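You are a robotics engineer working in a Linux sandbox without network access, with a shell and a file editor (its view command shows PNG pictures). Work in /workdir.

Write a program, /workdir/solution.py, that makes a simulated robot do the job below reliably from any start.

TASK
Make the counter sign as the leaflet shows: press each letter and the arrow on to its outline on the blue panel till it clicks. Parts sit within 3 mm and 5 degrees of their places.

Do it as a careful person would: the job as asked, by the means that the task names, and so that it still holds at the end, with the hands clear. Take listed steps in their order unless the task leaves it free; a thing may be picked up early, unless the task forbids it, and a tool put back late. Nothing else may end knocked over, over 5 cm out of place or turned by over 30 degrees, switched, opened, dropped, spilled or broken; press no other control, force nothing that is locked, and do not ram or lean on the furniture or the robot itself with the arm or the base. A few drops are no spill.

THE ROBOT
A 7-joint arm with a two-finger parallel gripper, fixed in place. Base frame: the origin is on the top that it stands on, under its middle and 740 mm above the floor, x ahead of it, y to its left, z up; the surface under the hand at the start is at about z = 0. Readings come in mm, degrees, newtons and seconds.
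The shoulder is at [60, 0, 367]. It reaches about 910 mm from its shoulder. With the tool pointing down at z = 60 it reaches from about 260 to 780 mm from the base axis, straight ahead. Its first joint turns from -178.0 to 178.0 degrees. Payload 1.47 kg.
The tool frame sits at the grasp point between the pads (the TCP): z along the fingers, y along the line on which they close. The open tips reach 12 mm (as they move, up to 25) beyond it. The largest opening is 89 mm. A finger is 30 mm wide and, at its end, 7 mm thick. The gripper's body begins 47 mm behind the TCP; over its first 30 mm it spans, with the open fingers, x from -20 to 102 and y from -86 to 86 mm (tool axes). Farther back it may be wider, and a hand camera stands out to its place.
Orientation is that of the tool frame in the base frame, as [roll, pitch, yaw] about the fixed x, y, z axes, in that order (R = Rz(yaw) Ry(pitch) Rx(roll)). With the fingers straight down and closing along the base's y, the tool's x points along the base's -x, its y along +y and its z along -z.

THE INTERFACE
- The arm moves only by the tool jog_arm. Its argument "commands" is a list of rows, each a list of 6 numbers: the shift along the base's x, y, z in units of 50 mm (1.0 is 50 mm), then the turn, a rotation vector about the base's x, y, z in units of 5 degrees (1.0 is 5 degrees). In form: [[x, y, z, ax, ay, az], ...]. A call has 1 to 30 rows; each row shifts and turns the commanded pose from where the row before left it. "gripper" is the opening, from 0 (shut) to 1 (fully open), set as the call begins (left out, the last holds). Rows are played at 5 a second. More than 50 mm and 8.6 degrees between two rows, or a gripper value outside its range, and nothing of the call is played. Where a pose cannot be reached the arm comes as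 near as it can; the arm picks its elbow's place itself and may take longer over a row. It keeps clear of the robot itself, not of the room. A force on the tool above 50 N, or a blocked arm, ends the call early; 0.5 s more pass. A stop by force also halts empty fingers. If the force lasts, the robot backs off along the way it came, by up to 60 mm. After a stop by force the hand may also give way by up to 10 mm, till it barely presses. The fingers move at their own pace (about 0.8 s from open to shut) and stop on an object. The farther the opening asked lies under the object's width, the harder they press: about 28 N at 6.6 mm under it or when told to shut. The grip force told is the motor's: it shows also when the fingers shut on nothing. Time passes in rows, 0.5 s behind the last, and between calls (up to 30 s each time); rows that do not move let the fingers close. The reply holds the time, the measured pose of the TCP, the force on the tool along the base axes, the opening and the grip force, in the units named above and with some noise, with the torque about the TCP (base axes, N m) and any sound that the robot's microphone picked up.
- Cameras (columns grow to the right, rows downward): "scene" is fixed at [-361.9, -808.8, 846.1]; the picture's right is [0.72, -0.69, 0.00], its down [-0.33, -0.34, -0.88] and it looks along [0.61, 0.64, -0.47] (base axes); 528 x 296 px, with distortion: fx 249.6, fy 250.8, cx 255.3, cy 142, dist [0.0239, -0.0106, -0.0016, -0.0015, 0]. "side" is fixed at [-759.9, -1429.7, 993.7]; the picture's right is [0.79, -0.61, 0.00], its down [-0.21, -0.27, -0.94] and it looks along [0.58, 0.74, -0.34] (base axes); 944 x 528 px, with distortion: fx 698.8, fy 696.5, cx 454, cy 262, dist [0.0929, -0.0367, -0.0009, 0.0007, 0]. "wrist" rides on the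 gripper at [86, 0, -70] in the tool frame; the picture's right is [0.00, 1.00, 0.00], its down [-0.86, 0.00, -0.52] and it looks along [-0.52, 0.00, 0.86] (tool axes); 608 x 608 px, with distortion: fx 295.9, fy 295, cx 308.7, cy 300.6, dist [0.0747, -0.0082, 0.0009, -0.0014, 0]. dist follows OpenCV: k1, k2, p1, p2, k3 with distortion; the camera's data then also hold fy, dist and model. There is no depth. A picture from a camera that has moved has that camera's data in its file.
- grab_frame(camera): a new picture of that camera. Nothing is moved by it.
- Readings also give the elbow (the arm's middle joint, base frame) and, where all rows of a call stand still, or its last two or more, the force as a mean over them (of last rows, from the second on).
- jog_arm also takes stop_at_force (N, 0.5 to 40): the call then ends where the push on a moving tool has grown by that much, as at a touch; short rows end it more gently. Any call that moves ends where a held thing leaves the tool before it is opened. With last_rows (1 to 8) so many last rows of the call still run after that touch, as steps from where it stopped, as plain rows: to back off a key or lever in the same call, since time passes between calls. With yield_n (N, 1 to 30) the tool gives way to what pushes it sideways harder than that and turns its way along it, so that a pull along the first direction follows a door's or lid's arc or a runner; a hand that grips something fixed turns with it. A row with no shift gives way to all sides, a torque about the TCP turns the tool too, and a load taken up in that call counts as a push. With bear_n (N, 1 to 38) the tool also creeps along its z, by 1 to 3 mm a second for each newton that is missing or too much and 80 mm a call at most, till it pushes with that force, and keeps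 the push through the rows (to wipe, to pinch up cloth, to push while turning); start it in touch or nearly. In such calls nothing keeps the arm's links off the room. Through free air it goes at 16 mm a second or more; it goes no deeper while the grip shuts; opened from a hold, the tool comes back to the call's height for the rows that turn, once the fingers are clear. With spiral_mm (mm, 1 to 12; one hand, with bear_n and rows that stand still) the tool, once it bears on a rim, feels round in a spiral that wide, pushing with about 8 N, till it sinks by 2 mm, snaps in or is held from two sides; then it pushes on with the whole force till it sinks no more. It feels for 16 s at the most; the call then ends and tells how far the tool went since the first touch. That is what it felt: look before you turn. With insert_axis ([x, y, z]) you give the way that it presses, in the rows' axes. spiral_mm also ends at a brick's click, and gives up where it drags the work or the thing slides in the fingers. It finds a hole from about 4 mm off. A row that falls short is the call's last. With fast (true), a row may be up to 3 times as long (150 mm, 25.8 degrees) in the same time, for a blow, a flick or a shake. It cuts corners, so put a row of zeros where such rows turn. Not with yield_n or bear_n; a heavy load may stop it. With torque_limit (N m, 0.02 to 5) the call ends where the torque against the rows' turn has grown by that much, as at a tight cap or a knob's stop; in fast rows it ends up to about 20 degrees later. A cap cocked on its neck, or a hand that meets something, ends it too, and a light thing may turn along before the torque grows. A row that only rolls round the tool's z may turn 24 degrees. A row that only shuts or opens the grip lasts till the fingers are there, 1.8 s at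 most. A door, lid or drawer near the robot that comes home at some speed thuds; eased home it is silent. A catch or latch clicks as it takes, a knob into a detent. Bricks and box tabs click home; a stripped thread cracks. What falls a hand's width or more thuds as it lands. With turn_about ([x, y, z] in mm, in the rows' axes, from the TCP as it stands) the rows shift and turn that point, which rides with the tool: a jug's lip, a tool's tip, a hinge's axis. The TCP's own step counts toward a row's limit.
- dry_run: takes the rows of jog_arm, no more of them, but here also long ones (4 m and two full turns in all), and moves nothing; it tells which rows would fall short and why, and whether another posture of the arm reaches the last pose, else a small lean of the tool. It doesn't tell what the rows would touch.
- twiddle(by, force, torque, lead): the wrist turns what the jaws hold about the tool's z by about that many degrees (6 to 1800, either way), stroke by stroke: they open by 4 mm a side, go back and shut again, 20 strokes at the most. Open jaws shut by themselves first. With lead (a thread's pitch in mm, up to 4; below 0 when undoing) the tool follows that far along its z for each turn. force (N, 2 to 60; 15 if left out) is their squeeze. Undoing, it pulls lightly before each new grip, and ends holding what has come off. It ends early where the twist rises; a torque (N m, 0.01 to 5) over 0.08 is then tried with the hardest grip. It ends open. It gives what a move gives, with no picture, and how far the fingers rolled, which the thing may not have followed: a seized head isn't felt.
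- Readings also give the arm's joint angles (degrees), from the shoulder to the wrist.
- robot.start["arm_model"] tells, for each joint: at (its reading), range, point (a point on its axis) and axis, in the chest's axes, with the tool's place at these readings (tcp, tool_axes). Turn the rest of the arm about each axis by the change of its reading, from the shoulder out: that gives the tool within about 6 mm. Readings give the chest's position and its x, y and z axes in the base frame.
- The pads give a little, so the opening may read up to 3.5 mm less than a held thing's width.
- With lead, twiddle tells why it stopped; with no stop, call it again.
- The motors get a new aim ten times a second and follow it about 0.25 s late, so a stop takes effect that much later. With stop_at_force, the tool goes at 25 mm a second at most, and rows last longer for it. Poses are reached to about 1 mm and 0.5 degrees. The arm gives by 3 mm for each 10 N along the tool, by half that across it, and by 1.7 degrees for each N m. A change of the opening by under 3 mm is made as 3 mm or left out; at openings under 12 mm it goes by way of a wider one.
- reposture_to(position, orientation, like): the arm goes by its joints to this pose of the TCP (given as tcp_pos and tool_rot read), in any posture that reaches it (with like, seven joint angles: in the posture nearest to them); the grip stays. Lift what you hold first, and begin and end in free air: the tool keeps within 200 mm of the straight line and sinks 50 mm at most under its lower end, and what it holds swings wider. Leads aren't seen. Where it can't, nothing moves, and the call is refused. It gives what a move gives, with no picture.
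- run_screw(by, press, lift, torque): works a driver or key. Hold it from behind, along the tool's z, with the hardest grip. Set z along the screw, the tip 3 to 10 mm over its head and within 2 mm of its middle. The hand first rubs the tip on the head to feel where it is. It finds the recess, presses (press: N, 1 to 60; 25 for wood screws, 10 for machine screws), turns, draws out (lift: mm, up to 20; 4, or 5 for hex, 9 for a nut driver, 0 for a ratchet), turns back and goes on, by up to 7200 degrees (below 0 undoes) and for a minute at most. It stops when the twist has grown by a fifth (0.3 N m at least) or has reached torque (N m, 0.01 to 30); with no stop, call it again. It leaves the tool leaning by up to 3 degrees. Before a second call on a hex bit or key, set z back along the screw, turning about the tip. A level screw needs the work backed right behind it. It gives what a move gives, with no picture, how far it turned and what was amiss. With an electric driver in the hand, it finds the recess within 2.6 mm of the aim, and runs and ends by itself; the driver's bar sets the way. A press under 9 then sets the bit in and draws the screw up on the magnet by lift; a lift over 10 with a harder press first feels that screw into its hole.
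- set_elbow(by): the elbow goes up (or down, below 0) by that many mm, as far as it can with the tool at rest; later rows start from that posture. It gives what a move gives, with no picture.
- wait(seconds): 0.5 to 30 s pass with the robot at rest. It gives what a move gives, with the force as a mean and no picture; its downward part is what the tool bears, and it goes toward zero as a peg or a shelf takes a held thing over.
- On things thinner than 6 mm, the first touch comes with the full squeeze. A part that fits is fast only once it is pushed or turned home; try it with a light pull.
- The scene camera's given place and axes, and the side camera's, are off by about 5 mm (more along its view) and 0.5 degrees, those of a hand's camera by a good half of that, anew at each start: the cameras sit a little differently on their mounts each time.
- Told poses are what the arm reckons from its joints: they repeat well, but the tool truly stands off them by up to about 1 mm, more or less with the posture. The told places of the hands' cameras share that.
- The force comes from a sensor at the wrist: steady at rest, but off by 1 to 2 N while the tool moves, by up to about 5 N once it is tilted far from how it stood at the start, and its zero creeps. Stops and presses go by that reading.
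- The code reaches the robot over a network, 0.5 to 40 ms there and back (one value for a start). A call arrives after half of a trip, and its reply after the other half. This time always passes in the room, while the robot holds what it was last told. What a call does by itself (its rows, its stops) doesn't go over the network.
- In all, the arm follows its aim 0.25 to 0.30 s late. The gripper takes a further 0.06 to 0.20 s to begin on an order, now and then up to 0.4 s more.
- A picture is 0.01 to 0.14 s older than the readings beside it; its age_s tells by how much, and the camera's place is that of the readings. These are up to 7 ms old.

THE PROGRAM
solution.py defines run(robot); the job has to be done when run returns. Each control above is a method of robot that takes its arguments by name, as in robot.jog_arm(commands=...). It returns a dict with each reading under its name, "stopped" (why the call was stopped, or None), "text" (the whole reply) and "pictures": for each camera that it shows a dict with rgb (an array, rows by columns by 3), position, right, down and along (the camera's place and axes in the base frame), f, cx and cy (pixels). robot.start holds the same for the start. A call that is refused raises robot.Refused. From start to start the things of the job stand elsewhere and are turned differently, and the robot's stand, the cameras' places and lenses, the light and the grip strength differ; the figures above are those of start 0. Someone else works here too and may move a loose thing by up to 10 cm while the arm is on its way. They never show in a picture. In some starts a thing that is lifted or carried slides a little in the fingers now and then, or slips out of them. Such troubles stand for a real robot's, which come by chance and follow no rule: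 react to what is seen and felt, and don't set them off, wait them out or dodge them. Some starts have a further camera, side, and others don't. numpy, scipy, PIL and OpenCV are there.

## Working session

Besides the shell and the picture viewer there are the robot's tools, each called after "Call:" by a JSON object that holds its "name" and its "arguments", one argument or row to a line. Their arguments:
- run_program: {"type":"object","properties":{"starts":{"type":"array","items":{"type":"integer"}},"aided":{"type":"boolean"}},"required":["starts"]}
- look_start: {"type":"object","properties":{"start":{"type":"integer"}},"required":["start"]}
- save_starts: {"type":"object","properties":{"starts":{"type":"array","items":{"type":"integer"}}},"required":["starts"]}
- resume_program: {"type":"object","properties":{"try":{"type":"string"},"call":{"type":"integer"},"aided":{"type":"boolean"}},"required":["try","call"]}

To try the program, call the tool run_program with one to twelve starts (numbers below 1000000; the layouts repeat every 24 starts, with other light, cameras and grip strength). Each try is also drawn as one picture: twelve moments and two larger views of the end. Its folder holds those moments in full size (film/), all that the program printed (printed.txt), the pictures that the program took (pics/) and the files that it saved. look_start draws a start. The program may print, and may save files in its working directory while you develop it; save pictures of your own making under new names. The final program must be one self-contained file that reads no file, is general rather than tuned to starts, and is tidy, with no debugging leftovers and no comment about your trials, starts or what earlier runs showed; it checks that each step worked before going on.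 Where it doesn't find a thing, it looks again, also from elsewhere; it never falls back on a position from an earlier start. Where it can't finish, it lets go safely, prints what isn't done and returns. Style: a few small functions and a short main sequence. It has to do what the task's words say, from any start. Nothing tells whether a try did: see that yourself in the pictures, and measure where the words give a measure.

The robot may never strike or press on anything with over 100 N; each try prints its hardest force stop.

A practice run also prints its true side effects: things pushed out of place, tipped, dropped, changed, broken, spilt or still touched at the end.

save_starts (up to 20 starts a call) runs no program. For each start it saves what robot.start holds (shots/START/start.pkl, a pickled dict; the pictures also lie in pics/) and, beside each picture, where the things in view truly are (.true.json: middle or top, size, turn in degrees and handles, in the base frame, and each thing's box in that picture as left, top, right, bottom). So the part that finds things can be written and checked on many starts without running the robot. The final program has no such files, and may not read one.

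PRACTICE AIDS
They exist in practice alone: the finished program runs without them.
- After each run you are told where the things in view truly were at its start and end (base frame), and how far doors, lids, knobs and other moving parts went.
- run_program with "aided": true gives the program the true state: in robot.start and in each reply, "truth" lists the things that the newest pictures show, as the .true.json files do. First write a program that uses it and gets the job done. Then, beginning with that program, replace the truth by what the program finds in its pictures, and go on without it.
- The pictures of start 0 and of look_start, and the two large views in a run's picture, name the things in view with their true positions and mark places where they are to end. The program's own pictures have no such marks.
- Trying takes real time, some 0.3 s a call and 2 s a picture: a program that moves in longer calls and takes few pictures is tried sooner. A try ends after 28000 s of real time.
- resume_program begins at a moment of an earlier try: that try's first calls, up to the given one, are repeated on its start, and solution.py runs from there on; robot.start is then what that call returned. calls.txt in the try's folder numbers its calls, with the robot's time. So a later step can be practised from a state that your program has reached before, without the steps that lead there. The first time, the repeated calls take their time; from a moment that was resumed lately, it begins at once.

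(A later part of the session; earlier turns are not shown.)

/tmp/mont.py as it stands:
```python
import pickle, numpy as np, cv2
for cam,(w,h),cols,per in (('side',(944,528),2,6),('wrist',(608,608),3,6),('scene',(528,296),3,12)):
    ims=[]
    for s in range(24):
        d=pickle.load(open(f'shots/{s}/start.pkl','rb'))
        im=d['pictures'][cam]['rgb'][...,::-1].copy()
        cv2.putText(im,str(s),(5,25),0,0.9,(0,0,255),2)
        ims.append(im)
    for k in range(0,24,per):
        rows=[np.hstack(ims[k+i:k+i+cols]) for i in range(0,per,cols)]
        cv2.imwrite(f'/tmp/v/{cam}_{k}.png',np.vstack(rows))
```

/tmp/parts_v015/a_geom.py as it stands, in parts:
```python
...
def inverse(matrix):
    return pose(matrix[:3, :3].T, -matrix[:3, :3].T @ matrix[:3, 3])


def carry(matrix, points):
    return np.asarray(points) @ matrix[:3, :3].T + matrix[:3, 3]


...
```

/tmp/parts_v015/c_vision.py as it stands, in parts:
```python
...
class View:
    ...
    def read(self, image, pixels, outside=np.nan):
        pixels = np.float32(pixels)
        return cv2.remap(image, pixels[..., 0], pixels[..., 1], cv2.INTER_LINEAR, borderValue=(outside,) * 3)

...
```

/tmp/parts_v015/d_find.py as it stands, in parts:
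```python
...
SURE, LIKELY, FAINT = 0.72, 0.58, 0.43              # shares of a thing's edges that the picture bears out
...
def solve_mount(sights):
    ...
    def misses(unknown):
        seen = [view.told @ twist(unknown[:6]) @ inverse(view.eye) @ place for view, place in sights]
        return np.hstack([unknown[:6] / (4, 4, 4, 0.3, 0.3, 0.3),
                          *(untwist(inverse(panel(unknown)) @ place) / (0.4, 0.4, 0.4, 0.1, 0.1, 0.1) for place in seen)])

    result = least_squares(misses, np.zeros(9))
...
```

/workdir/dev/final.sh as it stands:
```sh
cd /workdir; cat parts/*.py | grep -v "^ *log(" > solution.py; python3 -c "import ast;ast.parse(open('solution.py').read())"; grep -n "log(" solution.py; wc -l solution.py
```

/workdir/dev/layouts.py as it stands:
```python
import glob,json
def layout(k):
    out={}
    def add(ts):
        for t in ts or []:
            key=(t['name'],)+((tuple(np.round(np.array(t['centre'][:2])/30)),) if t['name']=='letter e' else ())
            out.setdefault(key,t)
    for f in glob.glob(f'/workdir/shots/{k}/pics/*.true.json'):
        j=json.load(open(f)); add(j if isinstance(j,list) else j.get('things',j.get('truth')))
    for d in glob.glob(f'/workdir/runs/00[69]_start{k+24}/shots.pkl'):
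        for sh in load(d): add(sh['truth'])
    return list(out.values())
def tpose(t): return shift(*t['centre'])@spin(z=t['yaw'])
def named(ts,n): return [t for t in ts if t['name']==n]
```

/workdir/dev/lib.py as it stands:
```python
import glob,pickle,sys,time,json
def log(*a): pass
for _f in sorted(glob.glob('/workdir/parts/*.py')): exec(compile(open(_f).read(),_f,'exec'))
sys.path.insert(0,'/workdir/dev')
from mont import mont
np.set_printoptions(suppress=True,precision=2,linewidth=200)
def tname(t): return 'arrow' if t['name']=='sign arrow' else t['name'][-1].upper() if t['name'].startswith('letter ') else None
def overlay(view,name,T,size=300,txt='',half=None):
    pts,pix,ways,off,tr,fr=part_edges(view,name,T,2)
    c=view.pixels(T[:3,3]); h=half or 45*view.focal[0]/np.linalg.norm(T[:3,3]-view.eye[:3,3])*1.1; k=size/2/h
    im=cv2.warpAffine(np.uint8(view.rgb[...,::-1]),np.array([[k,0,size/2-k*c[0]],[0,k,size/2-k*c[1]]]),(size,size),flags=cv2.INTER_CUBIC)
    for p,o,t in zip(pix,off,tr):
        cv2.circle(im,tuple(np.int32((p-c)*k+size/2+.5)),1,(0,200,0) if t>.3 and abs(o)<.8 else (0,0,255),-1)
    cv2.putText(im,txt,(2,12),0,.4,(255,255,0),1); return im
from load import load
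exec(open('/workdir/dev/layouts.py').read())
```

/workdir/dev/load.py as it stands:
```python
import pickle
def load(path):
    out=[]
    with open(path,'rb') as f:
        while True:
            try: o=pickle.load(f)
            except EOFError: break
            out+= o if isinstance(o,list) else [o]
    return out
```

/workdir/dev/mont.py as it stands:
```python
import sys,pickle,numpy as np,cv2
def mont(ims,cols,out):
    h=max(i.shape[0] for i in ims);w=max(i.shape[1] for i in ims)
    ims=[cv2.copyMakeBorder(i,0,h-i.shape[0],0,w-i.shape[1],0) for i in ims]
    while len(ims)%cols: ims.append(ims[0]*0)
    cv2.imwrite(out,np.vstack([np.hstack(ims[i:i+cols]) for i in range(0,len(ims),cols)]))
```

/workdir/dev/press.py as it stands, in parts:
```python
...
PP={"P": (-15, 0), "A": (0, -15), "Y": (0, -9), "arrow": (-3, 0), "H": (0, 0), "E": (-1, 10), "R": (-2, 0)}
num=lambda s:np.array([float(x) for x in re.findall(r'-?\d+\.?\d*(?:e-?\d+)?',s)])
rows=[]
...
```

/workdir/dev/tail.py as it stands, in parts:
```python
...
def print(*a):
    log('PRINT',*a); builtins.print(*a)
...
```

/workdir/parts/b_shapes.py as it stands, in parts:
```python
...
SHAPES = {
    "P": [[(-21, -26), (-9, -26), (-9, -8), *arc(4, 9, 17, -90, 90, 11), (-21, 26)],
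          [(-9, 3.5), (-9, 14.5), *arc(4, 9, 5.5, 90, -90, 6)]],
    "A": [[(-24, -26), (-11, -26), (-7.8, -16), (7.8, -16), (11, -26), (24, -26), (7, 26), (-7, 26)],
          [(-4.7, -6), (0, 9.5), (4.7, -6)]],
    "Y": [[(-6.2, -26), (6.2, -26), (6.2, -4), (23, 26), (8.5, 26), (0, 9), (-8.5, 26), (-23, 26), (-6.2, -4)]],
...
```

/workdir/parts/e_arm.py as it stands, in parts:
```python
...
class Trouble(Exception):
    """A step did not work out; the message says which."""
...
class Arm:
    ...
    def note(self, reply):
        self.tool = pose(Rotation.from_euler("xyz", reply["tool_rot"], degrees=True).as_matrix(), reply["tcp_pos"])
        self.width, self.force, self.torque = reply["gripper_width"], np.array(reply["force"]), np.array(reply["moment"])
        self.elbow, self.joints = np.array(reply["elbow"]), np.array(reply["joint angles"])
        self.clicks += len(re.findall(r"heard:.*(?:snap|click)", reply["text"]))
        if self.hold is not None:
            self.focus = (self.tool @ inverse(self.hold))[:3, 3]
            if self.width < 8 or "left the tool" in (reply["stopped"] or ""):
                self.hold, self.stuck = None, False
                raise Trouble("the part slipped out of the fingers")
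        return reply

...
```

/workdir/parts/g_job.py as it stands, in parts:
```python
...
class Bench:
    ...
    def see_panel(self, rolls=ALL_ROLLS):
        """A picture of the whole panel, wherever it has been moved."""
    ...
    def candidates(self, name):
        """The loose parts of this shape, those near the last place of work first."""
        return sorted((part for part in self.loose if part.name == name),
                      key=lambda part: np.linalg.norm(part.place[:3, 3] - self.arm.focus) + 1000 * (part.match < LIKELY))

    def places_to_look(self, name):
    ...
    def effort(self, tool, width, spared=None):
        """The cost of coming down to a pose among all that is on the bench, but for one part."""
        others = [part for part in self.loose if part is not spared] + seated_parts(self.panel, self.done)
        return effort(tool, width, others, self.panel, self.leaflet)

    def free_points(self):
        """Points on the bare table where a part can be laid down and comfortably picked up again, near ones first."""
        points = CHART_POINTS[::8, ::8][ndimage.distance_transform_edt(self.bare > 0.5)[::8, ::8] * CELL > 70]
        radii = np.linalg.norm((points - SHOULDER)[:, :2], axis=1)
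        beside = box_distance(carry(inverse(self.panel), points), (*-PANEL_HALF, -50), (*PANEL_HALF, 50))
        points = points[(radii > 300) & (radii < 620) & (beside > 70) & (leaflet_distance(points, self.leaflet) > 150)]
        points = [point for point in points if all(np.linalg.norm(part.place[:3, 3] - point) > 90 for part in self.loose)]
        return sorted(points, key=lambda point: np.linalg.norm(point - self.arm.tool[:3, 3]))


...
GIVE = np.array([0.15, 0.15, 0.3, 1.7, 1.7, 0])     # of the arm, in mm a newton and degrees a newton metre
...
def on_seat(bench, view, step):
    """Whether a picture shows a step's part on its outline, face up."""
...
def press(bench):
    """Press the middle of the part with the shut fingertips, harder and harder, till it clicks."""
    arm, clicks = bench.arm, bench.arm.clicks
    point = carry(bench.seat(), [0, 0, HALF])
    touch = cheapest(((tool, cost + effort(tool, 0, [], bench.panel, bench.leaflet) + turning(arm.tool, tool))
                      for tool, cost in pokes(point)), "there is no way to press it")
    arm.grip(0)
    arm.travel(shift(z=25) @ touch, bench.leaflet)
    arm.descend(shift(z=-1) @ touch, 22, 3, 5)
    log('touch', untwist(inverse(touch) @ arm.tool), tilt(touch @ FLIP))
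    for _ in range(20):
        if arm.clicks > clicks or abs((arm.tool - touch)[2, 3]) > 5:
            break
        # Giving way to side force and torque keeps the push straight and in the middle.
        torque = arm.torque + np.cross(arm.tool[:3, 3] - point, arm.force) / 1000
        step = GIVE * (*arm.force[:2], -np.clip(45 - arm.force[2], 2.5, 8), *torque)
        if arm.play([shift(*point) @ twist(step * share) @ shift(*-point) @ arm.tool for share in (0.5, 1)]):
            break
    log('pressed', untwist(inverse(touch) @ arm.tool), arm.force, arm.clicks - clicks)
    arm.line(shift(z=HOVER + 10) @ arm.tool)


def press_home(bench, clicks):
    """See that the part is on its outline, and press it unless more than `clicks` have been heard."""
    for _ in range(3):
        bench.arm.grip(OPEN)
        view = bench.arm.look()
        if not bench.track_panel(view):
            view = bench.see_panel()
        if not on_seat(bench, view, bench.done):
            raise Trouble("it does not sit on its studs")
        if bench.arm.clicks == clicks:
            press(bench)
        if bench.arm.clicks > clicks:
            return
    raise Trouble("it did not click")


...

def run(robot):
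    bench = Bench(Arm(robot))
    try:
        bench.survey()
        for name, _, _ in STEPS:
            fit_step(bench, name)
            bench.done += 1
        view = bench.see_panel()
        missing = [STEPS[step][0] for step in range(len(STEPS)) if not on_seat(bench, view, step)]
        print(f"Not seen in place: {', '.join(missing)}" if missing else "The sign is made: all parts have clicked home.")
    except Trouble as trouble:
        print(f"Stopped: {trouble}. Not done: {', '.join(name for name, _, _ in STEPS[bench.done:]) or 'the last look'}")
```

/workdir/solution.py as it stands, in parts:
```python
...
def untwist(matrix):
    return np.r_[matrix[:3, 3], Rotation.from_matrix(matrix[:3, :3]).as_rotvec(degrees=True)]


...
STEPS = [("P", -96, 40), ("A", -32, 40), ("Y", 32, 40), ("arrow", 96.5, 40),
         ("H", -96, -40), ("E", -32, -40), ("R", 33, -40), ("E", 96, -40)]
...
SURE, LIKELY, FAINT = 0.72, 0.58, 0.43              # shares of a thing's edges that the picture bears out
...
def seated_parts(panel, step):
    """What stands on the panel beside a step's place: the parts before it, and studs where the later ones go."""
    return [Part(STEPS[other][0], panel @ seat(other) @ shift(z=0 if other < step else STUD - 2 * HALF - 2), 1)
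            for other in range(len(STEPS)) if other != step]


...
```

```bash
cd /workdir && grep -n "scan\|^PRINT\|^mount\|^panel" runs/020_start83/log.txt | sed -n 1,100p | cut -c1-130; cat dev/plan.py | head -50
```

```text
15:panel [506.18 -63.91  14.82   0.04  -0.47 131.71] 0.9251574484521421
19:panel [507.59 -62.56  14.83   0.19  -0.25 131.71] 0.9286309075294792
24:panel [506.53 -60.43  15.09  -0.04   0.22 131.71] 0.944570596328722
25:mount [-0.42  1.03  3.64  0.21  0.11  0.07] 1.5466486835733335
26:  scan E [ 680.23 -335.01   17.35   -0.19    0.03  114.43] 0 0.75 False 0
27:  scan A [ 604.07 -260.32   17.78   -3.89  -12.81  -80.45] 12 0.88 False 0
28:  scan P [ 659.95 -203.28   16.76   21.25   -9.2  -127.39] 19 0.85 False 0
29:  scan H [ 725.87 -152.65   16.22  -14.8   -13.18 -173.9 ] 13 0.88 False 0
30:  scan A [ 420.02  -83.19   16.91   11.24  -21.83 -154.44] 18 0.48 False 0
31:  scan Y [ 291.25   53.93   15.7    -5.07    1.28 -160.04] 4 0.78 False 0
32:  scan R [223.4   92.17  17.44   0.11  -0.12 135.22] 0 0.82 False 0
33:  scan Y [ 290.72   52.48   15.6    -5.17    1.11 -161.74] 4 0.82 False 1
34:  scan R [223.18  92.88  18.37   0.34   0.03 135.18] 0 0.75 False 1
35:  scan A [ 510.2    52.84   17.38  -17.68   16.05 -120.08] 20 0.47 False 0
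36:  scan E [383.97 143.7   16.95   2.31  20.99  62.56] 20 0.85 False 0
37:  scan Y [692.66 326.35  17.23   7.35 -31.42 134.87] 25 0.27 False 0
38:  scan A [ 593.97  408.48   16.92   26.47   11.85 -151.35] 21 0.32 False 0
39:  scan A [210.93 461.11  17.44   0.02   0.05 153.4 ] 0 0.17 False 0
40:  scan P [545.57 466.61  17.18   4.46 -21.65  43.85] 22 0.34 False 0
41:  scan arrow [ 318.99  221.02   18.4    -0.08   -0.02 -120.24] 0 0.83 False 0
42:  scan Y [ 291.32   50.79   14.97   -1.11    0.13 -161.36] 1 0.77 False 1
43:  scan R [221.66  93.22  17.82  -2.13   1.6  135.48] 2 0.78 False 1
44:  scan P [411.58 599.49  16.96   4.75 -23.79  43.35] 24 0.34 False 0
45:  scan Y [481.19 632.99  16.9   -0.    -0.   -15.06] 0 0.05 False 0
46:  scan Y [360.32 642.16  17.3   -0.     0.02 130.37] 0 0.08 False 0
50:  scan E [ 679.86 -336.36   16.42   -0.74    1.22  114.34] 1 0.85 True 1
51:  scan A [ 603.97 -259.06   18.79   -1.08   -1.6   -80.31] 2 0.9 True 1
52:  scan P [ 657.53 -203.94   17.17   -1.3    -0.46 -127.52] 1 0.89 True 1
53:  scan H [ 725.81 -152.96   14.87  -14.3   -14.5  -174.24] 13 0.77 True 1
54:  scan P [ 634.44 -105.51   15.59  -26.67   12.3   129.79] 23 0.44 False 0
55:  scan P [566.69 -70.07  17.36  -0.01  -0.01 -48.14] 0 0.3 False 0
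77:panel [505.62 -62.27  12.01  -0.02   0.08 131.67] 0.9066333086380328
83:panel [505.62 -62.38  12.07  -0.02   0.08 131.69] 0.8995458587642606
92:panel [505.72 -62.45  12.11  -0.06   0.06 131.69] 0.9285110336806867
131:panel [505.89 -62.56  12.17  -0.     0.07 131.67] 0.8671056743442614
137:panel [505.63 -62.65  12.19   0.01   0.14 131.69] 0.8937554652671775
146:panel [505.52 -62.44  12.31  -0.02   0.   131.68] 0.9120492378636197
166:  scan E [386.32 145.06  16.18   1.03  -0.06  64.04] 1 0.89 True 1
167:  scan arrow [ 318.05  222.58   15.67    1.12    0.99 -120.6 ] 1 0.83 True 1
168:  scan Y [ 291.21   53.34   15.52   -4.1     0.84 -161.13] 3 0.85 True 1
169:  scan R [224.3   92.6   18.45   0.39   0.06 135.59] 0 0.82 True 1
170:  scan E [ 218.28  -65.6    16.19    7.02   15.39 -140.86] 13 0.37 False 0
193:PRINT Y: it is not seen in the fingers
206:  scan Y [ 513.42   42.33   17.54    0.02    0.03 -119.86] 0 0 False 1
207:  scan Y [587.45  97.36  11.95  -0.14   0.01 140.23] 0 0.78 True 0
225:PRINT Y: it cannot be seated as it is held
237:  scan Y [589.43  95.05  11.93   0.38  -0.05 140.1 ] 0 0.89 True 0
238:  scan A [ 720.3   258.28   17.61    0.01   -0.04 -153.31] 0 0.2 False 0
254:PRINT Y: it cannot be seated as it is held
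267:  scan Y [588.4   98.77  10.88  -0.33   0.04 139.71] 0 0.86 True 0
283:PRINT Y: it cannot be seated as it is held
297:  scan E [386.57 144.22  16.71   0.36  -0.15  63.77] 0 0.85 True 1
298:  scan Y [ 498.17   69.6    21.45 -101.04  -34.42  -99.06] 89 0.37 False 0
299:  scan Y [587.69  95.65  11.44   0.36   0.03 140.62] 0 0.81 True 0
315:PRINT Y: it cannot be seated as it is held
329:  scan Y [ 585.81   97.61   11.69    0.51    0.01 -179.69] 0 0.82 True 0
349:panel [505.07 -62.58  12.31  -0.16   0.24 131.64] 0.9129366426326363
355:PRINT Y: it is not seen in the fingers
367:  scan Y [590.26  96.98  11.72  -0.01  -0.01 141.01] 0 0.78 True 0
384:PRINT Y: it cannot be seated as it is held
396:  scan Y [587.1   96.95  11.33  -0.09   0.25  79.85] 0 0.9 True 0
412:PRINT Y: it cannot be seated as it is held
425:  scan Y [588.17  95.49  11.41  -0.02   0.17  20.  ] 0 0.84 True 0
451:panel [505.23 -62.92  12.06  -0.07   0.13 131.65] 0.8979835815762959
457:panel [505.19 -63.02  12.19  -0.06   0.08 131.65] 0.8835091772448248
466:panel [505.41 -63.    12.3   -0.05   0.1  131.67] 0.8844399353594792
502:panel [505.74 -62.98  11.83  -0.02  -0.05 131.68] 0.8072492889403589
508:panel [505.66 -62.73  12.19  -0.    -0.09 131.67] 0.7817977856529164
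517:panel [505.9  -62.3   12.17  -0.05  -0.08 131.65] 0.8466229408632624
550:panel [505.7  -62.18  12.31   0.03   0.13 131.71] 0.8845924226869143
556:panel [505.74 -62.45  12.31   0.02   0.11 131.73] 0.848087707813063
565:panel [505.76 -62.14  12.45  -0.02   0.1  131.71] 0.8969617813730959
601:panel [506.13 -62.43  12.58   0.02   0.04 131.69] 0.8435633196419511
607:panel [505.53 -62.48  12.12   0.03   0.06 131.74] 0.8501883588402356
616:panel [505.82 -62.16  12.39   0.05   0.07 131.68] 0.8456933639164318
655:panel [505.53 -61.93  12.37  -0.07   0.14 131.72] 0.8229105282097695
661:panel [505.49 -61.68  12.06  -0.01   0.07 131.72] 0.8262632030505258
670:panel [505.79 -61.86  12.19  -0.05   0.07 131.75] 0.8440791945554336
707:panel [505.3  -62.09  12.3   -0.21  -0.09 131.67] 0.7809877921283069
713:panel [505.26 -62.6   11.5   -0.05  -0.1  131.51] 0.7856623062918383
722:panel [505.43 -61.85  12.52  -0.19  -0.05 131.67] 0.8610818037294078
742:panel [505.92 -62.01  12.31  -0.2    0.04 131.56] 0.833662681588979
751:PRINT The sign is made: all parts have clicked home.
exec(open('/workdir/dev/lib.py').read())
class FakeArm:
    def __init__(s): s.tool=tool_pose([400,0,200]); s.hold=None; s.width=OPEN; s.focus=SHOULDER
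    shape=Arm.shape
def world(k):
    L=layout(k); b=Bench(FakeArm()); p=named(L,'blue sign panel')[0]; b.panel=levelled(tpose(p),PANEL_TOP)
    lf=named(L,'counter sign leaflet')[0]; b.leaflet=levelled(tpose(lf),0)
    if carry(inverse(b.leaflet),b.panel[:3,3])[1]>0: b.leaflet=b.leaflet@spin(z=180)
    boards=[t for t in L if 'board' in t['name'] and 'letter' in t['name']]
    for t in L:
        n=tname(t)
        if n and n in SHAPES:
            T=tpose(t)
            if t['centre'][2]<16.6 and boards:
                B=min(boards,key=lambda q:np.linalg.norm(np.subtract(q['centre'],t['centre']))); loc=carry(inverse(tpose(B)),t['centre'])
                ax=np.argmax(np.abs(loc[:2])); d=tpose(B)[:3,ax]*np.sign(loc[ax]); T=shift(*t['centre'])@spin(*np.cross([0,0,1],d)*18)@spin(z=t['yaw'])
            b.loose.append(Part(n,T,1,True))
    b.bare=np.ones(CHART_POINTS.shape[:2])
    for B in boards: b.bare[box_distance(carry(inverse(tpose(B)),CHART_POINTS.reshape(-1,3)),(-100,-100,-50),(100,100,50)).reshape(b.bare.shape)<0]=0
    return b
if __name__=='__main__':
  for k in map(int,sys.argv[1:]):
    b=world(k); out=[]
    for st,(n,_,_) in enumerate(STEPS):
        b.done=st; part=b.candidates(n)[0]
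        try:
            p=choose_pinch(b,part,[]); g=part.place@p.tool; take=b.effort(g,p.width+GAPE,part); s=b.effort(b.seat()@p.tool,p.width+SET_GAPE,part)
            b.arm.hold=p.tool; b.arm.width=p.width; ok=s==np.inf or next(routes(shift(z=CARRY-lowest(g,b.arm.shape()))@g,shift(z=HIGH_HOVER)@b.seat()@p.tool,b.arm.shape(),b.leaflet,30),None) is not None
            t=min(c+effort(tl,0,[],b.panel,b.leaflet) for tl,c in pokes(carry(b.seat(),[0,0,8])))
            out.append(f"{n[0]}{'~' if tilt(part.place)>5 else ''}:{slant(p.tool):.0f} {take:.0f}/{s:.0f}/{t:.0f}{'' if ok else ' NOROUTE'}")
            b.arm.hold=None; b.arm.tool=b.seat()@p.tool if s<np.inf else g
        except Trouble as e: out.append(f"{n}: NONE{part.place[:3,3]}")
        b.loose.remove(part); b.arm.focus=part.place[:3,3]
    print(k,' | '.join(out),flush=True)
```

View /workdir/runs/020_start83/film.png

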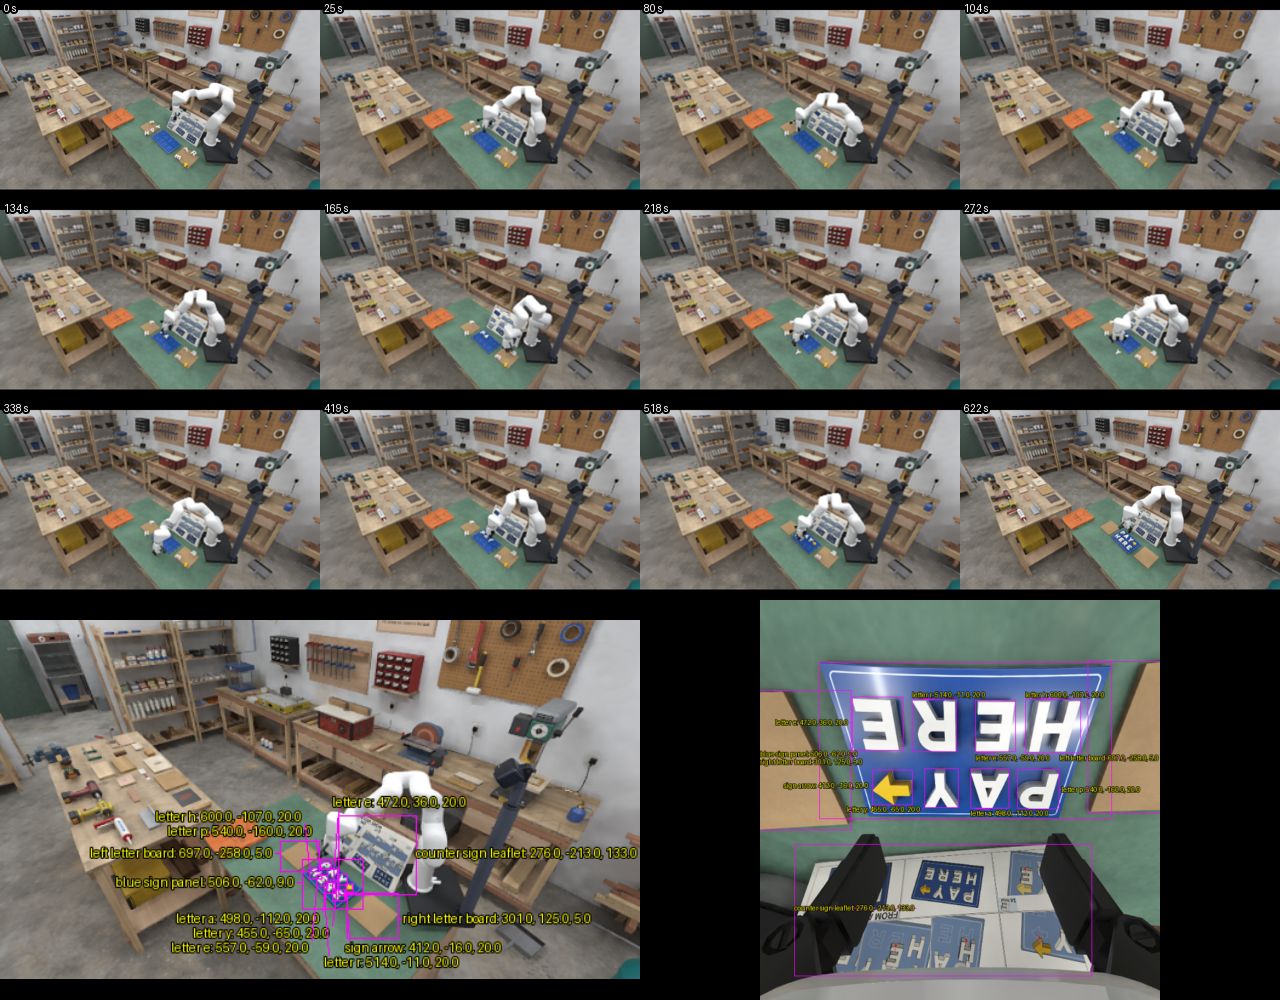

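```bash
cd /workdir && cat dev/lib.py | head -30; cat > dev/phantom.py <<'E'
exec(open('/workdir/dev/lib.py').read())
import glob,sys
num=lambda s:np.array([float(x) for x in re.findall(r'-?\d+\.?\d*(?:e-?\d+)?',s)])
real=[]
for d in sorted(sum((glob.glob(f'/workdir/runs/{a}_*') for a in sys.argv[1:]),[])):
    k=int(d.split('start')[1])%24; L=layout(k)
    parts=[(tname(t),np.array(t['centre'])) for t in L if tname(t) in SHAPES]
    panel=tpose(named(L,'blue sign panel')[0])
    for l in open(d+'/log.txt'):
        if l.startswith('PRINT'): break
        if l.startswith('  scan'):
            n=l.split()[1]; v=num(l[l.index('['):]); m=v[7]
            dist,nm=min((np.linalg.norm(c[:2]-v[:2]),a) for a,c in parts)
            if dist>30 and m>0.43: print(d[-11:],n,v[:3],'tilt',v[6],'match',m,'dist',round(dist),'panel',carry(inverse(panel),v[:3]).round(),l.split()[-2:])
            elif dist<=30: real.append((m,d[-11:],n,nm,l.split()[-2]))
print(len(real)); 
for r in sorted(real)[:40]: print(r)
E
python3 dev/phantom.py 014 015 020
```

```text
import glob,pickle,sys,time,json
def log(*a): pass
for _f in sorted(glob.glob('/workdir/parts/*.py')): exec(compile(open(_f).read(),_f,'exec'))
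sys.path.insert(0,'/workdir/dev')
from mont import mont
np.set_printoptions(suppress=True,precision=2,linewidth=200)
def tname(t): return 'arrow' if t['name']=='sign arrow' else t['name'][-1].upper() if t['name'].startswith('letter ') else None
def overlay(view,name,T,size=300,txt='',half=None):
    pts,pix,ways,off,tr,fr=part_edges(view,name,T,2)
    c=view.pixels(T[:3,3]); h=half or 45*view.focal[0]/np.linalg.norm(T[:3,3]-view.eye[:3,3])*1.1; k=size/2/h
    im=cv2.warpAffine(np.uint8(view.rgb[...,::-1]),np.array([[k,0,size/2-k*c[0]],[0,k,size/2-k*c[1]]]),(size,size),flags=cv2.INTER_CUBIC)
    for p,o,t in zip(pix,off,tr):
        cv2.circle(im,tuple(np.int32((p-c)*k+size/2+.5)),1,(0,200,0) if t>.3 and abs(o)<.8 else (0,0,255),-1)
    cv2.putText(im,txt,(2,12),0,.4,(255,255,0),1); return im
from load import load
exec(open('/workdir/dev/layouts.py').read())
014_start56 H [ 289.37 -105.34   17.22] tilt 16.0 match 0.54 dist 132 panel [171. 165.   8.] ['False', '0']
014_start56 Y [421.05 -69.48  16.93] tilt 14.0 match 0.45 dist 167 panel [75. 68.  8.] ['False', '0']
014_start58 P [293.78  94.63  17.34] tilt 22.0 match 0.49 dist 104 panel [113.  29.   8.] ['False', '0']
014_start58 arrow [ 178.37 -236.59   13.17] tilt 0.0 match 0.83 dist 95 panel [450. -69.   4.] ['True', '0']
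014_start60 P [ 266.55 -120.49   16.01] tilt 14.0 match 0.53 dist 109 panel [-151. -157.    7.] ['False', '0']
014_start61 H [317.41 -87.42  17.01] tilt 12.0 match 0.48 dist 235 panel [-20. 187.   8.] ['False', '0']
014_start61 Y [427.83 -39.5   17.1 ] tilt 0.0 match 0.47 dist 222 panel [-44.  69.   8.] ['False', '0']
014_start78 P [667.74 -13.94  16.93] tilt 0.0 match 0.52 dist 120 panel [281. 111.   8.] ['False', '0']
014_start78 Y [306.09   9.87  16.68] tilt 14.0 match 0.52 dist 184 panel [-36. -66.   8.] ['False', '0']
015_start63 E [250.62 116.79  16.98] tilt 6.0 match 0.51 dist 272 panel [-163. -247.    8.] ['False', '0']
015_start63 P [410.57 222.32  17.23] tilt 27.0 match 0.48 dist 230 panel [-204.  -60.    8.] ['False', '0']
015_start65 H [301.01 129.62  17.35] tilt 15.0 match 0.5 dist 190 panel [ 93. 180.   8.] ['False', '0']
015_start65 E [313.99 383.07  17.43] tilt 19.0 match 0.45 dist 145 panel [ 76. -73.   8.] ['False', '0']
015_start66 H [ 282.   -121.39   16.97] tilt 20.0 match 0.48 dist 192 panel [261.   4.   8.] ['False', '0']
015_start68 P [545.01  -1.25  16.44] tilt 22.0 match 0.44 dist 166 panel [ 63. -75.   7.] ['False', '0']
015_start68 P [592.48 -91.37  23.15] tilt 120.0 match 0.47 dist 164 panel [-34. -45.  14.] ['False', '0']
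015_start70 A [   6.03 -344.93   16.59] tilt 22.0 match 0.49 dist 428 panel [-322. -632.    8.] ['False', '0']
015_start71 A [ 232.53 -328.58   17.26] tilt 20.0 match 0.45 dist 152 panel [71. 77.  8.] ['False', '0']
015_start72 H [ 211.67 -254.78   18.27] tilt 28.0 match 0.46 dist 136 panel [ 72. -66.   9.] ['False', '0']
015_start74 R [ 465.63 -407.22   16.97] tilt 15.0 match 0.5 dist 205 panel [-321. -101.    8.] ['False', '0']
020_start77 H [ 132.12 -241.78   17.16] tilt 17.0 match 0.5 dist 244 panel [233. -75.   8.] ['False', '0']
020_start79 P [ 408.91 -325.82   16.57] tilt 19.0 match 0.46 dist 172 panel [-50. -75.   8.] ['False', '0']
020_start79 H [ 138.08 -249.53   17.11] tilt 164.0 match 0.49 dist 162 panel [ 211. -180.    8.] ['False', '0']
020_start80 P [ 303.35 -122.52   16.83] tilt 37.0 match 0.55 dist 151 panel [150. 173.   8.] ['False', '0']
020_start81 P [ 399.57 -246.24   14.91] tilt 16.0 match 0.54 dist 275 panel [ 22. 236.   6.] ['False', '0']
020_start81 H [305.34 -86.64  17.36] tilt 17.0 match 0.55 dist 125 panel [193. 165.   8.] ['False', '0']
020_start82 Y [306.74 -47.84  15.52] tilt 0.0 match 0.86 dist 49 panel [255.  49.   7.] ['True', '0']
020_start83 A [420.02 -83.19  16.91] tilt 18.0 match 0.48 dist 186 panel [42. 78.  8.] ['False', '0']
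020_start83 A [510.2   52.84  17.38] tilt 20.0 match 0.47 dist 153 panel [ 83. -80.   8.] ['False', '0']
020_start83 P [ 634.44 -105.51   15.59] tilt 23.0 match 0.44 dist 100 panel [-118.  -66.    7.] ['False', '0']
020_start84 P [239.53 -98.7   17.74] tilt 0.0 match 0.46 dist 83 panel [-185. -158.    9.] ['False', '0']
020_start87 P [262.13 115.81  17.21] tilt 39.0 match 0.56 dist 266 panel [-158. -237.    8.] ['False', '0']
020_start91 H [295.01 -89.69  16.87] tilt 14.0 match 0.51 dist 153 panel [128. 165.   8.] ['False', '0']
657
(np.float64(0.09), '015_start68', 'Y', 'R', 'False')
(np.float64(0.1), '020_start82', 'Y', 'Y', 'False')
(np.float64(0.35), '020_start80', 'arrow', 'arrow', 'False')
(np.float64(0.42), '014_start58', 'arrow', 'arrow', 'False')
(np.float64(0.49), '015_start71', 'E', 'E', 'False')
(np.float64(0.5), '014_start56', 'P', 'P', 'False')
(np.float64(0.54), '015_start73', 'P', 'R', 'False')
(np.float64(0.56), '015_start63', 'arrow', 'arrow', 'False')
(np.float64(0.59), '015_start73', 'R', 'R', 'False')
(np.float64(0.61), '014_start56', 'R', 'R', 'False')
(np.float64(0.62), '014_start78', 'A', 'A', 'False')
(np.float64(0.63), '020_start77', 'arrow', 'arrow', 'False')
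(np.float64(0.65), '014_start58', 'R', 'R', 'False')
(np.float64(0.65), '014_start61', 'Y', 'Y', 'False')
(np.float64(0.65), '015_start74', 'E', 'E', 'False')
(np.float64(0.65), '015_start74', 'R', 'R', 'False')
(np.float64(0.66), '015_start63', 'R', 'R', 'False')
(np.float64(0.66), '020_start81', 'R', 'R', 'False')
(np.float64(0.67), '014_start56', 'R', 'R', 'True')
(np.float64(0.67), '015_start63', 'arrow', 'arrow', 'False')
(np.float64(0.67), '015_start70', 'R', 'R', 'False')
(np.float64(0.67), '020_start82', 'R', 'R', 'False')
(np.float64(0.67), '020_start84', 'R', 'R', 'False')
(np.float64(0.68), '015_start63', 'R', 'R', 'True')
(np.float64(0.68), '020_start81', 'R', 'R', 'False')
(np.float64(0.69), '014_start58', 'R', 'R', 'False')
(np.float64(0.69), '014_start61', 'E', 'E', 'False')
(np.float64(0.69), '014_start61', 'Y', 'Y', 'False')
(np.float64(0.69), '014_start78', 'arrow', 'arrow', 'False')
(np.float64(0.69), '015_start63', 'A', 'A', 'False')
(np.float64(0.69), '015_start68', 'R', 'R', 'False')
(np.float64(0.69), '015_start72', 'A', 'A', 'False')
(np.float64(0.69), '015_start74', 'H', 'H', 'False')
(np.float64(0.7), '014_start58', 'R', 'R', 'True')
(np.float64(0.7), '014_start58', 'Y', 'Y', 'False')
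(np.float64(0.7), '015_start63', 'H', 'H', 'True')
(np.float64(0.7), '015_start69', 'R', 'R', 'False')
(np.float64(0.7), '015_start74', 'Y', 'Y', 'False')
(np.float64(0.7), '020_start82', 'R', 'R', 'False')
(np.float64(0.7), '020_start82', 'Y', 'Y', 'False')
```

```bash
cd /workdir && for d in 020_start76 020_start91; do n=$(grep -n "did not close" runs/$d/log.txt | head -1 | cut -d: -f1); sed -n "$((n-11)),$((n+12))p" runs/$d/log.txt | cut -c1-220 | sed 's/q=\[[^]]*\]//;s/M=\[[^]]*\]//' | grep -v "dry every"; echo; done
```

```text
hover P [ 661.78 -302.03   15.29    1.59    1.04  142.98] 1 0.8509824577455695 0.9856747683631545 1.482137574479265
pinch 270 0.0 42.0 0.18115150701950905 (array([-0.96,  1.07,  0.  ]), np.float64(80.28586089183004))
  [29] jog_ {'commands': 2, 'gripper': 0.63} t=65.7 p=[657.1, -308.0, 64.0] r=[-179.0, 0.9, 52.9] F=[0.2, -0.1, 0.1]  w=56.1/0.1  
  [30] jog_ {'commands': 1, 'gripper': 0.63} t=66.4 p=[657.2, -308.1, 64.2] r=[-179.0, 0.9, 52.9] F=[0.2, -0.1, 0.2]  w=56.1/0.1  mean force: [0.23, -0.11, 0.15]
  [31] jog_ {'commands': 8, 'stop_at_force': 5} t=69.0 p=[657.6, -309.1, 37.9] r=[-179.7, 1.3, 52.9] F=[0.1, 0.1, 0.2]  w=56.1/0.1  stopped in row 8: the force on the 
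  [32] jog_ {'commands': 1} t=69.7 p=[657.8, -308.1, 38.5] r=[-179.0, 1.2, 52.9] F=[0.1, 0.2, 0.1]  w=56.1/0.0  
grasp off [ 0.3   0.12 -4.3   0.11 -0.07  0.1 ]
  [33] jog_ {'commands': 1, 'gripper': 0.0} t=71.1 p=[657.2, -308.6, 38.8] r=[-179.0, 1.2, 52.9] F=[0.1, -0.1, 0.1]  w=0.0/22.4  mean force: [0.08, 0.05, 0.17]
width 0.0 42.0
  [34] jog_ {'commands': 1, 'gripper': 0.55} t=72.4 p=[657.2, -308.6, 38.7] r=[-179.0, 1.2, 52.9] F=[0.1, -0.1, 0.3]  w=49.1/0.0  mean force: [0.1, 0.0, 0.19]
PRINT P: the fingers did not close on it
  [35] jog_ {'commands': 4} t=73.8 p=[657.1, -308.0, 86.0] r=[-179.0, 1.2, 52.9] F=[0.2, -0.1, 0.0]  w=49.1/0.1  
  [36] jog_ {'commands': 1, 'gripper': 1.0} t=75.2 p=[657.3, -308.1, 86.1] r=[-179.1, 1.2, 52.9] F=[0.3, -0.1, 0.3]  w=88.8/0.1  mean force: [0.27, -0.03, 0.2]
  [38] jog_ {'commands': 5} t=76.7 p=[657.9, -303.7, 128.4] r=[179.8, 0.9, 13.1] F=[0.5, 0.7, 0.1]  w=88.8/0.0  
  [39] jog_ {'commands': 5} t=78.3 p=[658.6, -301.4, 173.3] r=[179.8, 0.1, -26.4] F=[0.5, -0.1, 0.2]  w=88.8/0.1  
  [40] grab
  scan E [ 655.55 -458.53   16.07    0.06   -0.22  154.37] 0 0.88 True 1
  scan H [ 734.41 -356.14   16.29    3.08    4.87   63.82] 5 0.77 True 1
  scan A [ 651.99 -276.4    15.42    0.      0.01  117.36] 0 0.15 False 1
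  scan A [ 601.33 -362.96   17.41    2.79   -0.23  128.4 ] 2 0.87 True 1
  scan P [ 668.   -349.9    16.69    0.2     0.03  145.43] 0 0.73 True 0
pinch 234 0.0 47.21777414834573 1.4566065338958956 (array([-0.06,  0.14, -0.  ]), np.float64(50.29909309073663))

  [284] grab
hover R [268.01 122.09  17.65   0.04   0.07 -59.03] 0 0.9129034889087727 0.6295263527194813 0.35132929876444136
pinch 90 0.0 41.90339440814232 0.17105114435724703 (array([ 0.08, -0.  , -0.  ]), np.float64(0.3069207196215389))
  [286] jog_ {'commands': 2, 'gripper': 0.63} t=357.2 p=[274.1, 127.5, 66.8] r=[-179.8, 0.3, 30.8] F=[0.0, -0.2, 0.4]  w=55.7/0.0  
  [287] jog_ {'commands': 1, 'gripper': 0.63} t=358.0 p=[273.7, 127.3, 66.9] r=[-179.8, 0.3, 30.8] F=[0.0, -0.3, 0.3]  w=55.7/0.0  mean force: [-0.07, -0.26, 0.37]
  [288] jog_ {'commands': 8, 'stop_at_force': 5} t=360.1 p=[274.6, 127.4, 36.1] r=[179.9, -0.2, 30.8] F=[0.3, -0.4, 0.5]  w=55.7/0.0  
grasp off [ 0.38 -0.14  0.33 -0.18  0.2   0.17]
  [289] jog_ {'commands': 1, 'gripper': 0.0} t=361.7 p=[274.4, 127.3, 36.1] r=[179.9, -0.2, 30.8] F=[0.2, -0.5, 0.3]  w=0.0/22.4  mean force: [0.2, -0.42, 0.4]
width 0.0 41.90339440814232
  [290] jog_ {'commands': 1, 'gripper': 0.55} t=363.0 p=[274.5, 127.3, 36.0] r=[179.9, -0.2, 30.8] F=[0.3, -0.4, 0.5]  w=49.2/0.0  mean force: [0.21, -0.43, 0.39]
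PRINT R: the fingers did not close on it
  [291] jog_ {'commands': 4} t=364.4 p=[274.5, 126.6, 84.6] r=[179.9, -0.2, 30.8] F=[0.1, -0.3, 0.2]  w=49.2/0.0  
  [292] jog_ {'commands': 1, 'gripper': 1.0} t=365.5 p=[274.6, 126.7, 84.6] r=[179.9, -0.2, 30.8] F=[0.0, -0.5, 0.4]  w=88.8/0.1  mean force: [0.06, -0.44, 0.33]
  [294] jog_ {'commands': 2} t=366.5 p=[299.5, 139.9, 168.1] r=[-179.8, 14.7, 30.4] F=[0.0, -0.3, 0.4]  w=88.8/0.0  
  [295] grab
  scan R [ 247.68  105.1    28.1  -144.    -19.69  -45.82] 136 0.31 False 1
  scan R [355.33 134.4   17.89  -0.16   0.04 -60.88] 0 0.74 True 0
pinch 180 0.0 52.0 0.050235929170935834 (array([-0.06,  0.14,  0.  ]), np.float64(94.2986995279309))
  [297] jog_ {'commands': 7} t=373.1 p=[329.5, 138.6, 126.4] r=[-174.6, 4.6, 78.2] F=[0.1, -0.5, 0.4]  w=88.8/0.1  
  [298] jog_ {'commands': 6} t=374.9 p=[354.1, 136.3, 89.6] r=[-180.0, 0.3, 119.6] F=[0.0, -0.6, 0.4]  w=88.8/0.1  
  [299] jog_ {'commands': 1, 'gripper': 0.74} t=376.0 p=[353.8, 136.2, 89.7] r=[-179.9, 0.3, 119.1] F=[0.1, -0.3, 0.4]  w=66.0/0.0  mean force: [0.15, -0.43, 0.41]
```

```bash
cd /workdir && python3 - <<'E'
p='parts/g_job.py'; s=open(p).read()
old='''        """The cost of coming down to a pose among all that is on the bench, but for one part."""
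        others = [part for part in self.loose if part is not spared] + seated_parts(self.panel, self.done)
        return effort(tool, width, others, self.panel, self.leaflet)
'''
new='''        """The cost of coming down to a pose among all that is surely on the bench, but for one part."""
        others = [part for part in self.loose if part is not spared and (part.near or part.match > SURE)]
        return effort(tool, width, others + seated_parts(self.panel, self.done), self.panel, self.leaflet)
'''
assert old in s; s=s.replace(old,new)
old='''    for _ in range(20):
        if arm.clicks > clicks'''
new='''    for _ in range(25):
        if arm.clicks > clicks'''
assert old in s; s=s.replace(old,new)
old='''        step = GIVE * (*arm.force[:2], -np.clip(45 - arm.force[2], 2.5, 8), *torque)
'''
new='''        step = GIVE * (*arm.force[:2], -np.interp(arm.force[2], [0, 5, 37, 43], [4, 8, 8, 2.5]), *torque)
'''
assert old in s; s=s.replace(old,new)
open(p,'w').write(s)
E
sh dev/final.sh; awk 'length>120{print FILENAME": "FNR": "length}' solution.py; python3 - <<'E'
import ast,collections
src=open('/workdir/solution.py').read(); t=ast.parse(src)
loads=collections.Counter(n.id for n in ast.walk(t) if isinstance(n,ast.Name) and isinstance(n.ctx,ast.Load))
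attrs=collections.Counter(n.attr for n in ast.walk(t) if isinstance(n,ast.Attribute) and isinstance(n.ctx,ast.Load))
for n in t.body:
    names=[]
    if isinstance(n,(ast.FunctionDef,ast.ClassDef)): names=[n.name]
    elif isinstance(n,ast.Assign): names=[x.id for tg in n.targets for x in ast.walk(tg) if isinstance(x,ast.Name)]
    elif isinstance(n,(ast.Import,ast.ImportFrom)): names=[a.asname or a.name for a in n.names]
    for x in names:
        if not loads[x]: print('unused top',x)
    if isinstance(n,ast.ClassDef):
        for m in n.body:
            if isinstance(m,ast.FunctionDef) and not attrs[m.name] and m.name!='__init__': print('unused method',m.name)
for a in {n.attr for n in ast.walk(t) if isinstance(n,ast.Attribute) and isinstance(n.ctx,ast.Store)}:
    if not attrs[a]: print('unused attr',a)
for f in ast.walk(t):
    if isinstance(f,ast.FunctionDef):
        st={n.id for n in ast.walk(f) if isinstance(n,ast.Name) and isinstance(n.ctx,ast.Store)}|{a.arg for a in f.args.args}
        ld={n.id for n in ast.walk(f) if isinstance(n,ast.Name) and isinstance(n.ctx,ast.Load)}
        u=st-ld-{'_','self'}
        if u: print('unused local',f.name,u)
        if f.end_lineno-f.lineno>24: print('long',f.name,f.end_lineno-f.lineno+1)
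E
```

```text
1326 solution.py
solution.py: 531: 122
solution.py: 707: 121
solution.py: 1038: 121
solution.py: 1074: 122
solution.py: 1324: 122
solution.py: 1326: 121
unused top run
```

```bash
cd /workdir && python3 - <<'E'
def rep(p,old,new):
    s=open(p).read(); assert old in s,old; open(p,'w').write(s.replace(old,new))
rep('parts/d_find.py','''        return np.hstack([unknown[:6] / (4, 4, 4, 0.3, 0.3, 0.3),
                          *(untwist(inverse(panel(unknown)) @ place) / (0.4, 0.4, 0.4, 0.1, 0.1, 0.1) for place in seen)])
''','''        offsets = [untwist(inverse(panel(unknown)) @ place) / (0.4, 0.4, 0.4, 0.1, 0.1, 0.1) for place in seen]
        return np.hstack([unknown[:6] / (4, 4, 4, 0.3, 0.3, 0.3), *offsets])
''')
rep('parts/e_arm.py','''        self.width, self.force, self.torque = reply["gripper_width"], np.array(reply["force"]), np.array(reply["moment"])
''','''        self.width = reply["gripper_width"]
        self.force, self.torque = np.array(reply["force"]), np.array(reply["moment"])
''')
rep('parts/g_job.py','''        return sorted((part for part in self.loose if part.name == name),
                      key=lambda part: np.linalg.norm(part.place[:3, 3] - self.arm.focus) + 1000 * (part.match < LIKELY))
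''','''        return sorted((part for part in self.loose if part.name == name),
                      key=lambda part: (part.match < LIKELY, np.linalg.norm(part.place[:3, 3] - self.arm.focus)))
''')
rep('parts/g_job.py','''        points = [point for point in points if all(np.linalg.norm(part.place[:3, 3] - point) > 90 for part in self.loose)]
''','''        for part in self.loose:
            points = points[np.linalg.norm(points - part.place[:3, 3], axis=1) > 90]
''')
rep('parts/g_job.py','''        view = bench.see_panel()
        missing = [STEPS[step][0] for step in range(len(STEPS)) if not on_seat(bench, view, step)]
        print(f"Not seen in place: {', '.join(missing)}" if missing else "The sign is made: all parts have clicked home.")
    except Trouble as trouble:
        print(f"Stopped: {trouble}. Not done: {', '.join(name for name, _, _ in STEPS[bench.done:]) or 'the last look'}")
''','''        check_sign(bench)
        print("The sign is made: all parts have clicked home.")
    except Trouble as trouble:
        left = ", ".join(name for name, _, _ in STEPS[bench.done:])
        print(f"Stopped: {trouble}. Not done: {left or 'the last check'}.")
''')
rep('parts/g_job.py','''def run(robot):
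''','''def check_sign(bench):
    """Draw the hand back and see that every part is on its outline."""
    view = bench.see_panel()
    missing = [name for step, (name, _, _) in enumerate(STEPS) if not on_seat(bench, view, step)]
    if missing:
        raise Trouble(f"{', '.join(missing)} not seen in place")


def run(robot):
''')
E
sh dev/final.sh; awk 'length>120{print FILENAME": "FNR": "length}' solution.py; grep -n -i "open(\|pickle\|truth\|start[ _0-9]\|trial\|debug\|TODO" solution.py; tail -50 solution.py; sh dev/build.sh
```

```text
1336 solution.py
    arm = bench.arm
    for tries_left in (3, 2, 1, 0):
        try:
            if arm.hold is not None and tries_left > 1:
                arm.rise(CARRY)
                lay_down(bench, name)
            elif arm.hold is not None:
                arm.line(shift(z=-lowest(arm.tool, arm.shape())) @ arm.tool, 4, stop_at_force=4)
                arm.grip(arm.width + GAPE)
            arm.rise(CARRY + 20)
            return bench.inspect(arm.focus, name)
        except Trouble as trouble:
            print(f"{name}: {trouble}")


def fit_step(bench, name):
    """Get the next part home, trying again after any trouble."""
    tried, bench.viewed, bench.arm.focus = [], [], bench.source
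    for _ in range(12):
        try:
            pick(bench, name, tried)
            clicks = bench.arm.clicks
            set_on_studs(bench, name)
            return press_home(bench, clicks)
        except Trouble as trouble:
            print(f"{name}: {trouble}")
            recover(bench, name)
    raise Trouble(f"{name} could not be fitted")


def check_sign(bench):
    """Draw the hand back and see that every part is on its outline."""
    view = bench.see_panel()
    missing = [name for step, (name, _, _) in enumerate(STEPS) if not on_seat(bench, view, step)]
    if missing:
        raise Trouble(f"{', '.join(missing)} not seen in place")


def run(robot):
    bench = Bench(Arm(robot))
    try:
        bench.survey()
        for name, _, _ in STEPS:
            fit_step(bench, name)
            bench.done += 1
        check_sign(bench)
        print("The sign is made: all parts have clicked home.")
    except Trouble as trouble:
        left = ", ".join(name for name, _, _ in STEPS[bench.done:])
        print(f"Stopped: {trouble}. Not done: {left or 'the last check'}.")
```

```bash
cd /workdir && cat dev/spoil.py; cat runs/013_start55/printed.txt | tail -30; ls runs | head -40
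```

```text
_fit_step,_choose,_ways,_topple=fit_step,choose_pinch,resting_ways,topple
def mtip(name,hold,w): return [(MIRROR_Y@pl@MIRROR_Z,c) for pl,c in tippings(name,MIRROR_Z@hold@MIRROR_Y,w)]
def steep(bench,part,tried):
    return cheapest(((p,bench.effort(part.place@p.tool,p.width+GAPE,part)+p.cost+min([35,*(c+(tilt(pl@p.tool@FLIP)/25)**2 for pl,c in mtip(part.name,p.tool,p.width))])+turning(bench.arm.tool,part.place@p.tool)) for p in holds_for(part)),'none')
def wrong_ways(name,hold,w):
    ways=[(shift(z=HALF),40),*mtip(name,hold,w)]
    return [(spin(z=yaw)@pl,cost) for (pl,cost),yaw in product(ways,range(0,360,20))]
def wrong_topple(bench,part):
    part.place=part.place@MIRROR_Z; _topple(bench,part)
def fit_step(bench,name):
    global choose_pinch,resting_ways,topple
    choose_pinch,resting_ways,topple=steep,wrong_ways,wrong_topple
    log('SPOIL',name)
    try: pick(bench,name,[])
    except Trouble as t: log('spoil failed',t)
    recover(bench,name)
    choose_pinch,resting_ways,topple=_choose,_ways,_topple
    log('SPOILT',name)
    _fit_step(bench,name)
A: a pose is out of reach
A: a pose is out of reach
A: a pose is out of reach
A: a pose is out of reach
A: a pose is out of reach
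A: a pose is out of reach
A: a pose is out of reach
A: a pose is out of reach
A: a pose is out of reach
A: a pose is out of reach
A: a pose is out of reach
A: a pose is out of reach
A: a pose is out of reach
A: a pose is out of reach
A: a pose is out of reach
A: a pose is out of reach
A: a pose is out of reach
A: a pose is out of reach
A: a pose is out of reach
A: a pose is out of reach
A: a pose is out of reach
A: a pose is out of reach
A: a pose is out of reach
A: a pose is out of reach
A: a pose is out of reach
A: a pose is out of reach
A: a pose is out of reach
A: a pose is out of reach
A: a pose is out of reach
Stopped: A could not be fitted. Not done: A, Y, arrow, H, E, R, E
003_start5
004_start0
005_start1
006_start24
006_start25
006_start26
006_start27
006_start28
006_start29
006_start30
006_start31
006_start32
006_start33
006_start34
006_start35
007_start24
008_start24
008_start48
009_start36
009_start37
009_start38
009_start39
009_start40
009_start41
009_start43
009_start44
009_start45
009_start46
009_start47
010_start24
010_start25
011_start49
011_start50
011_start51
011_start52
011_start53
011_start54
012_start55
012_start57
013_start55
```

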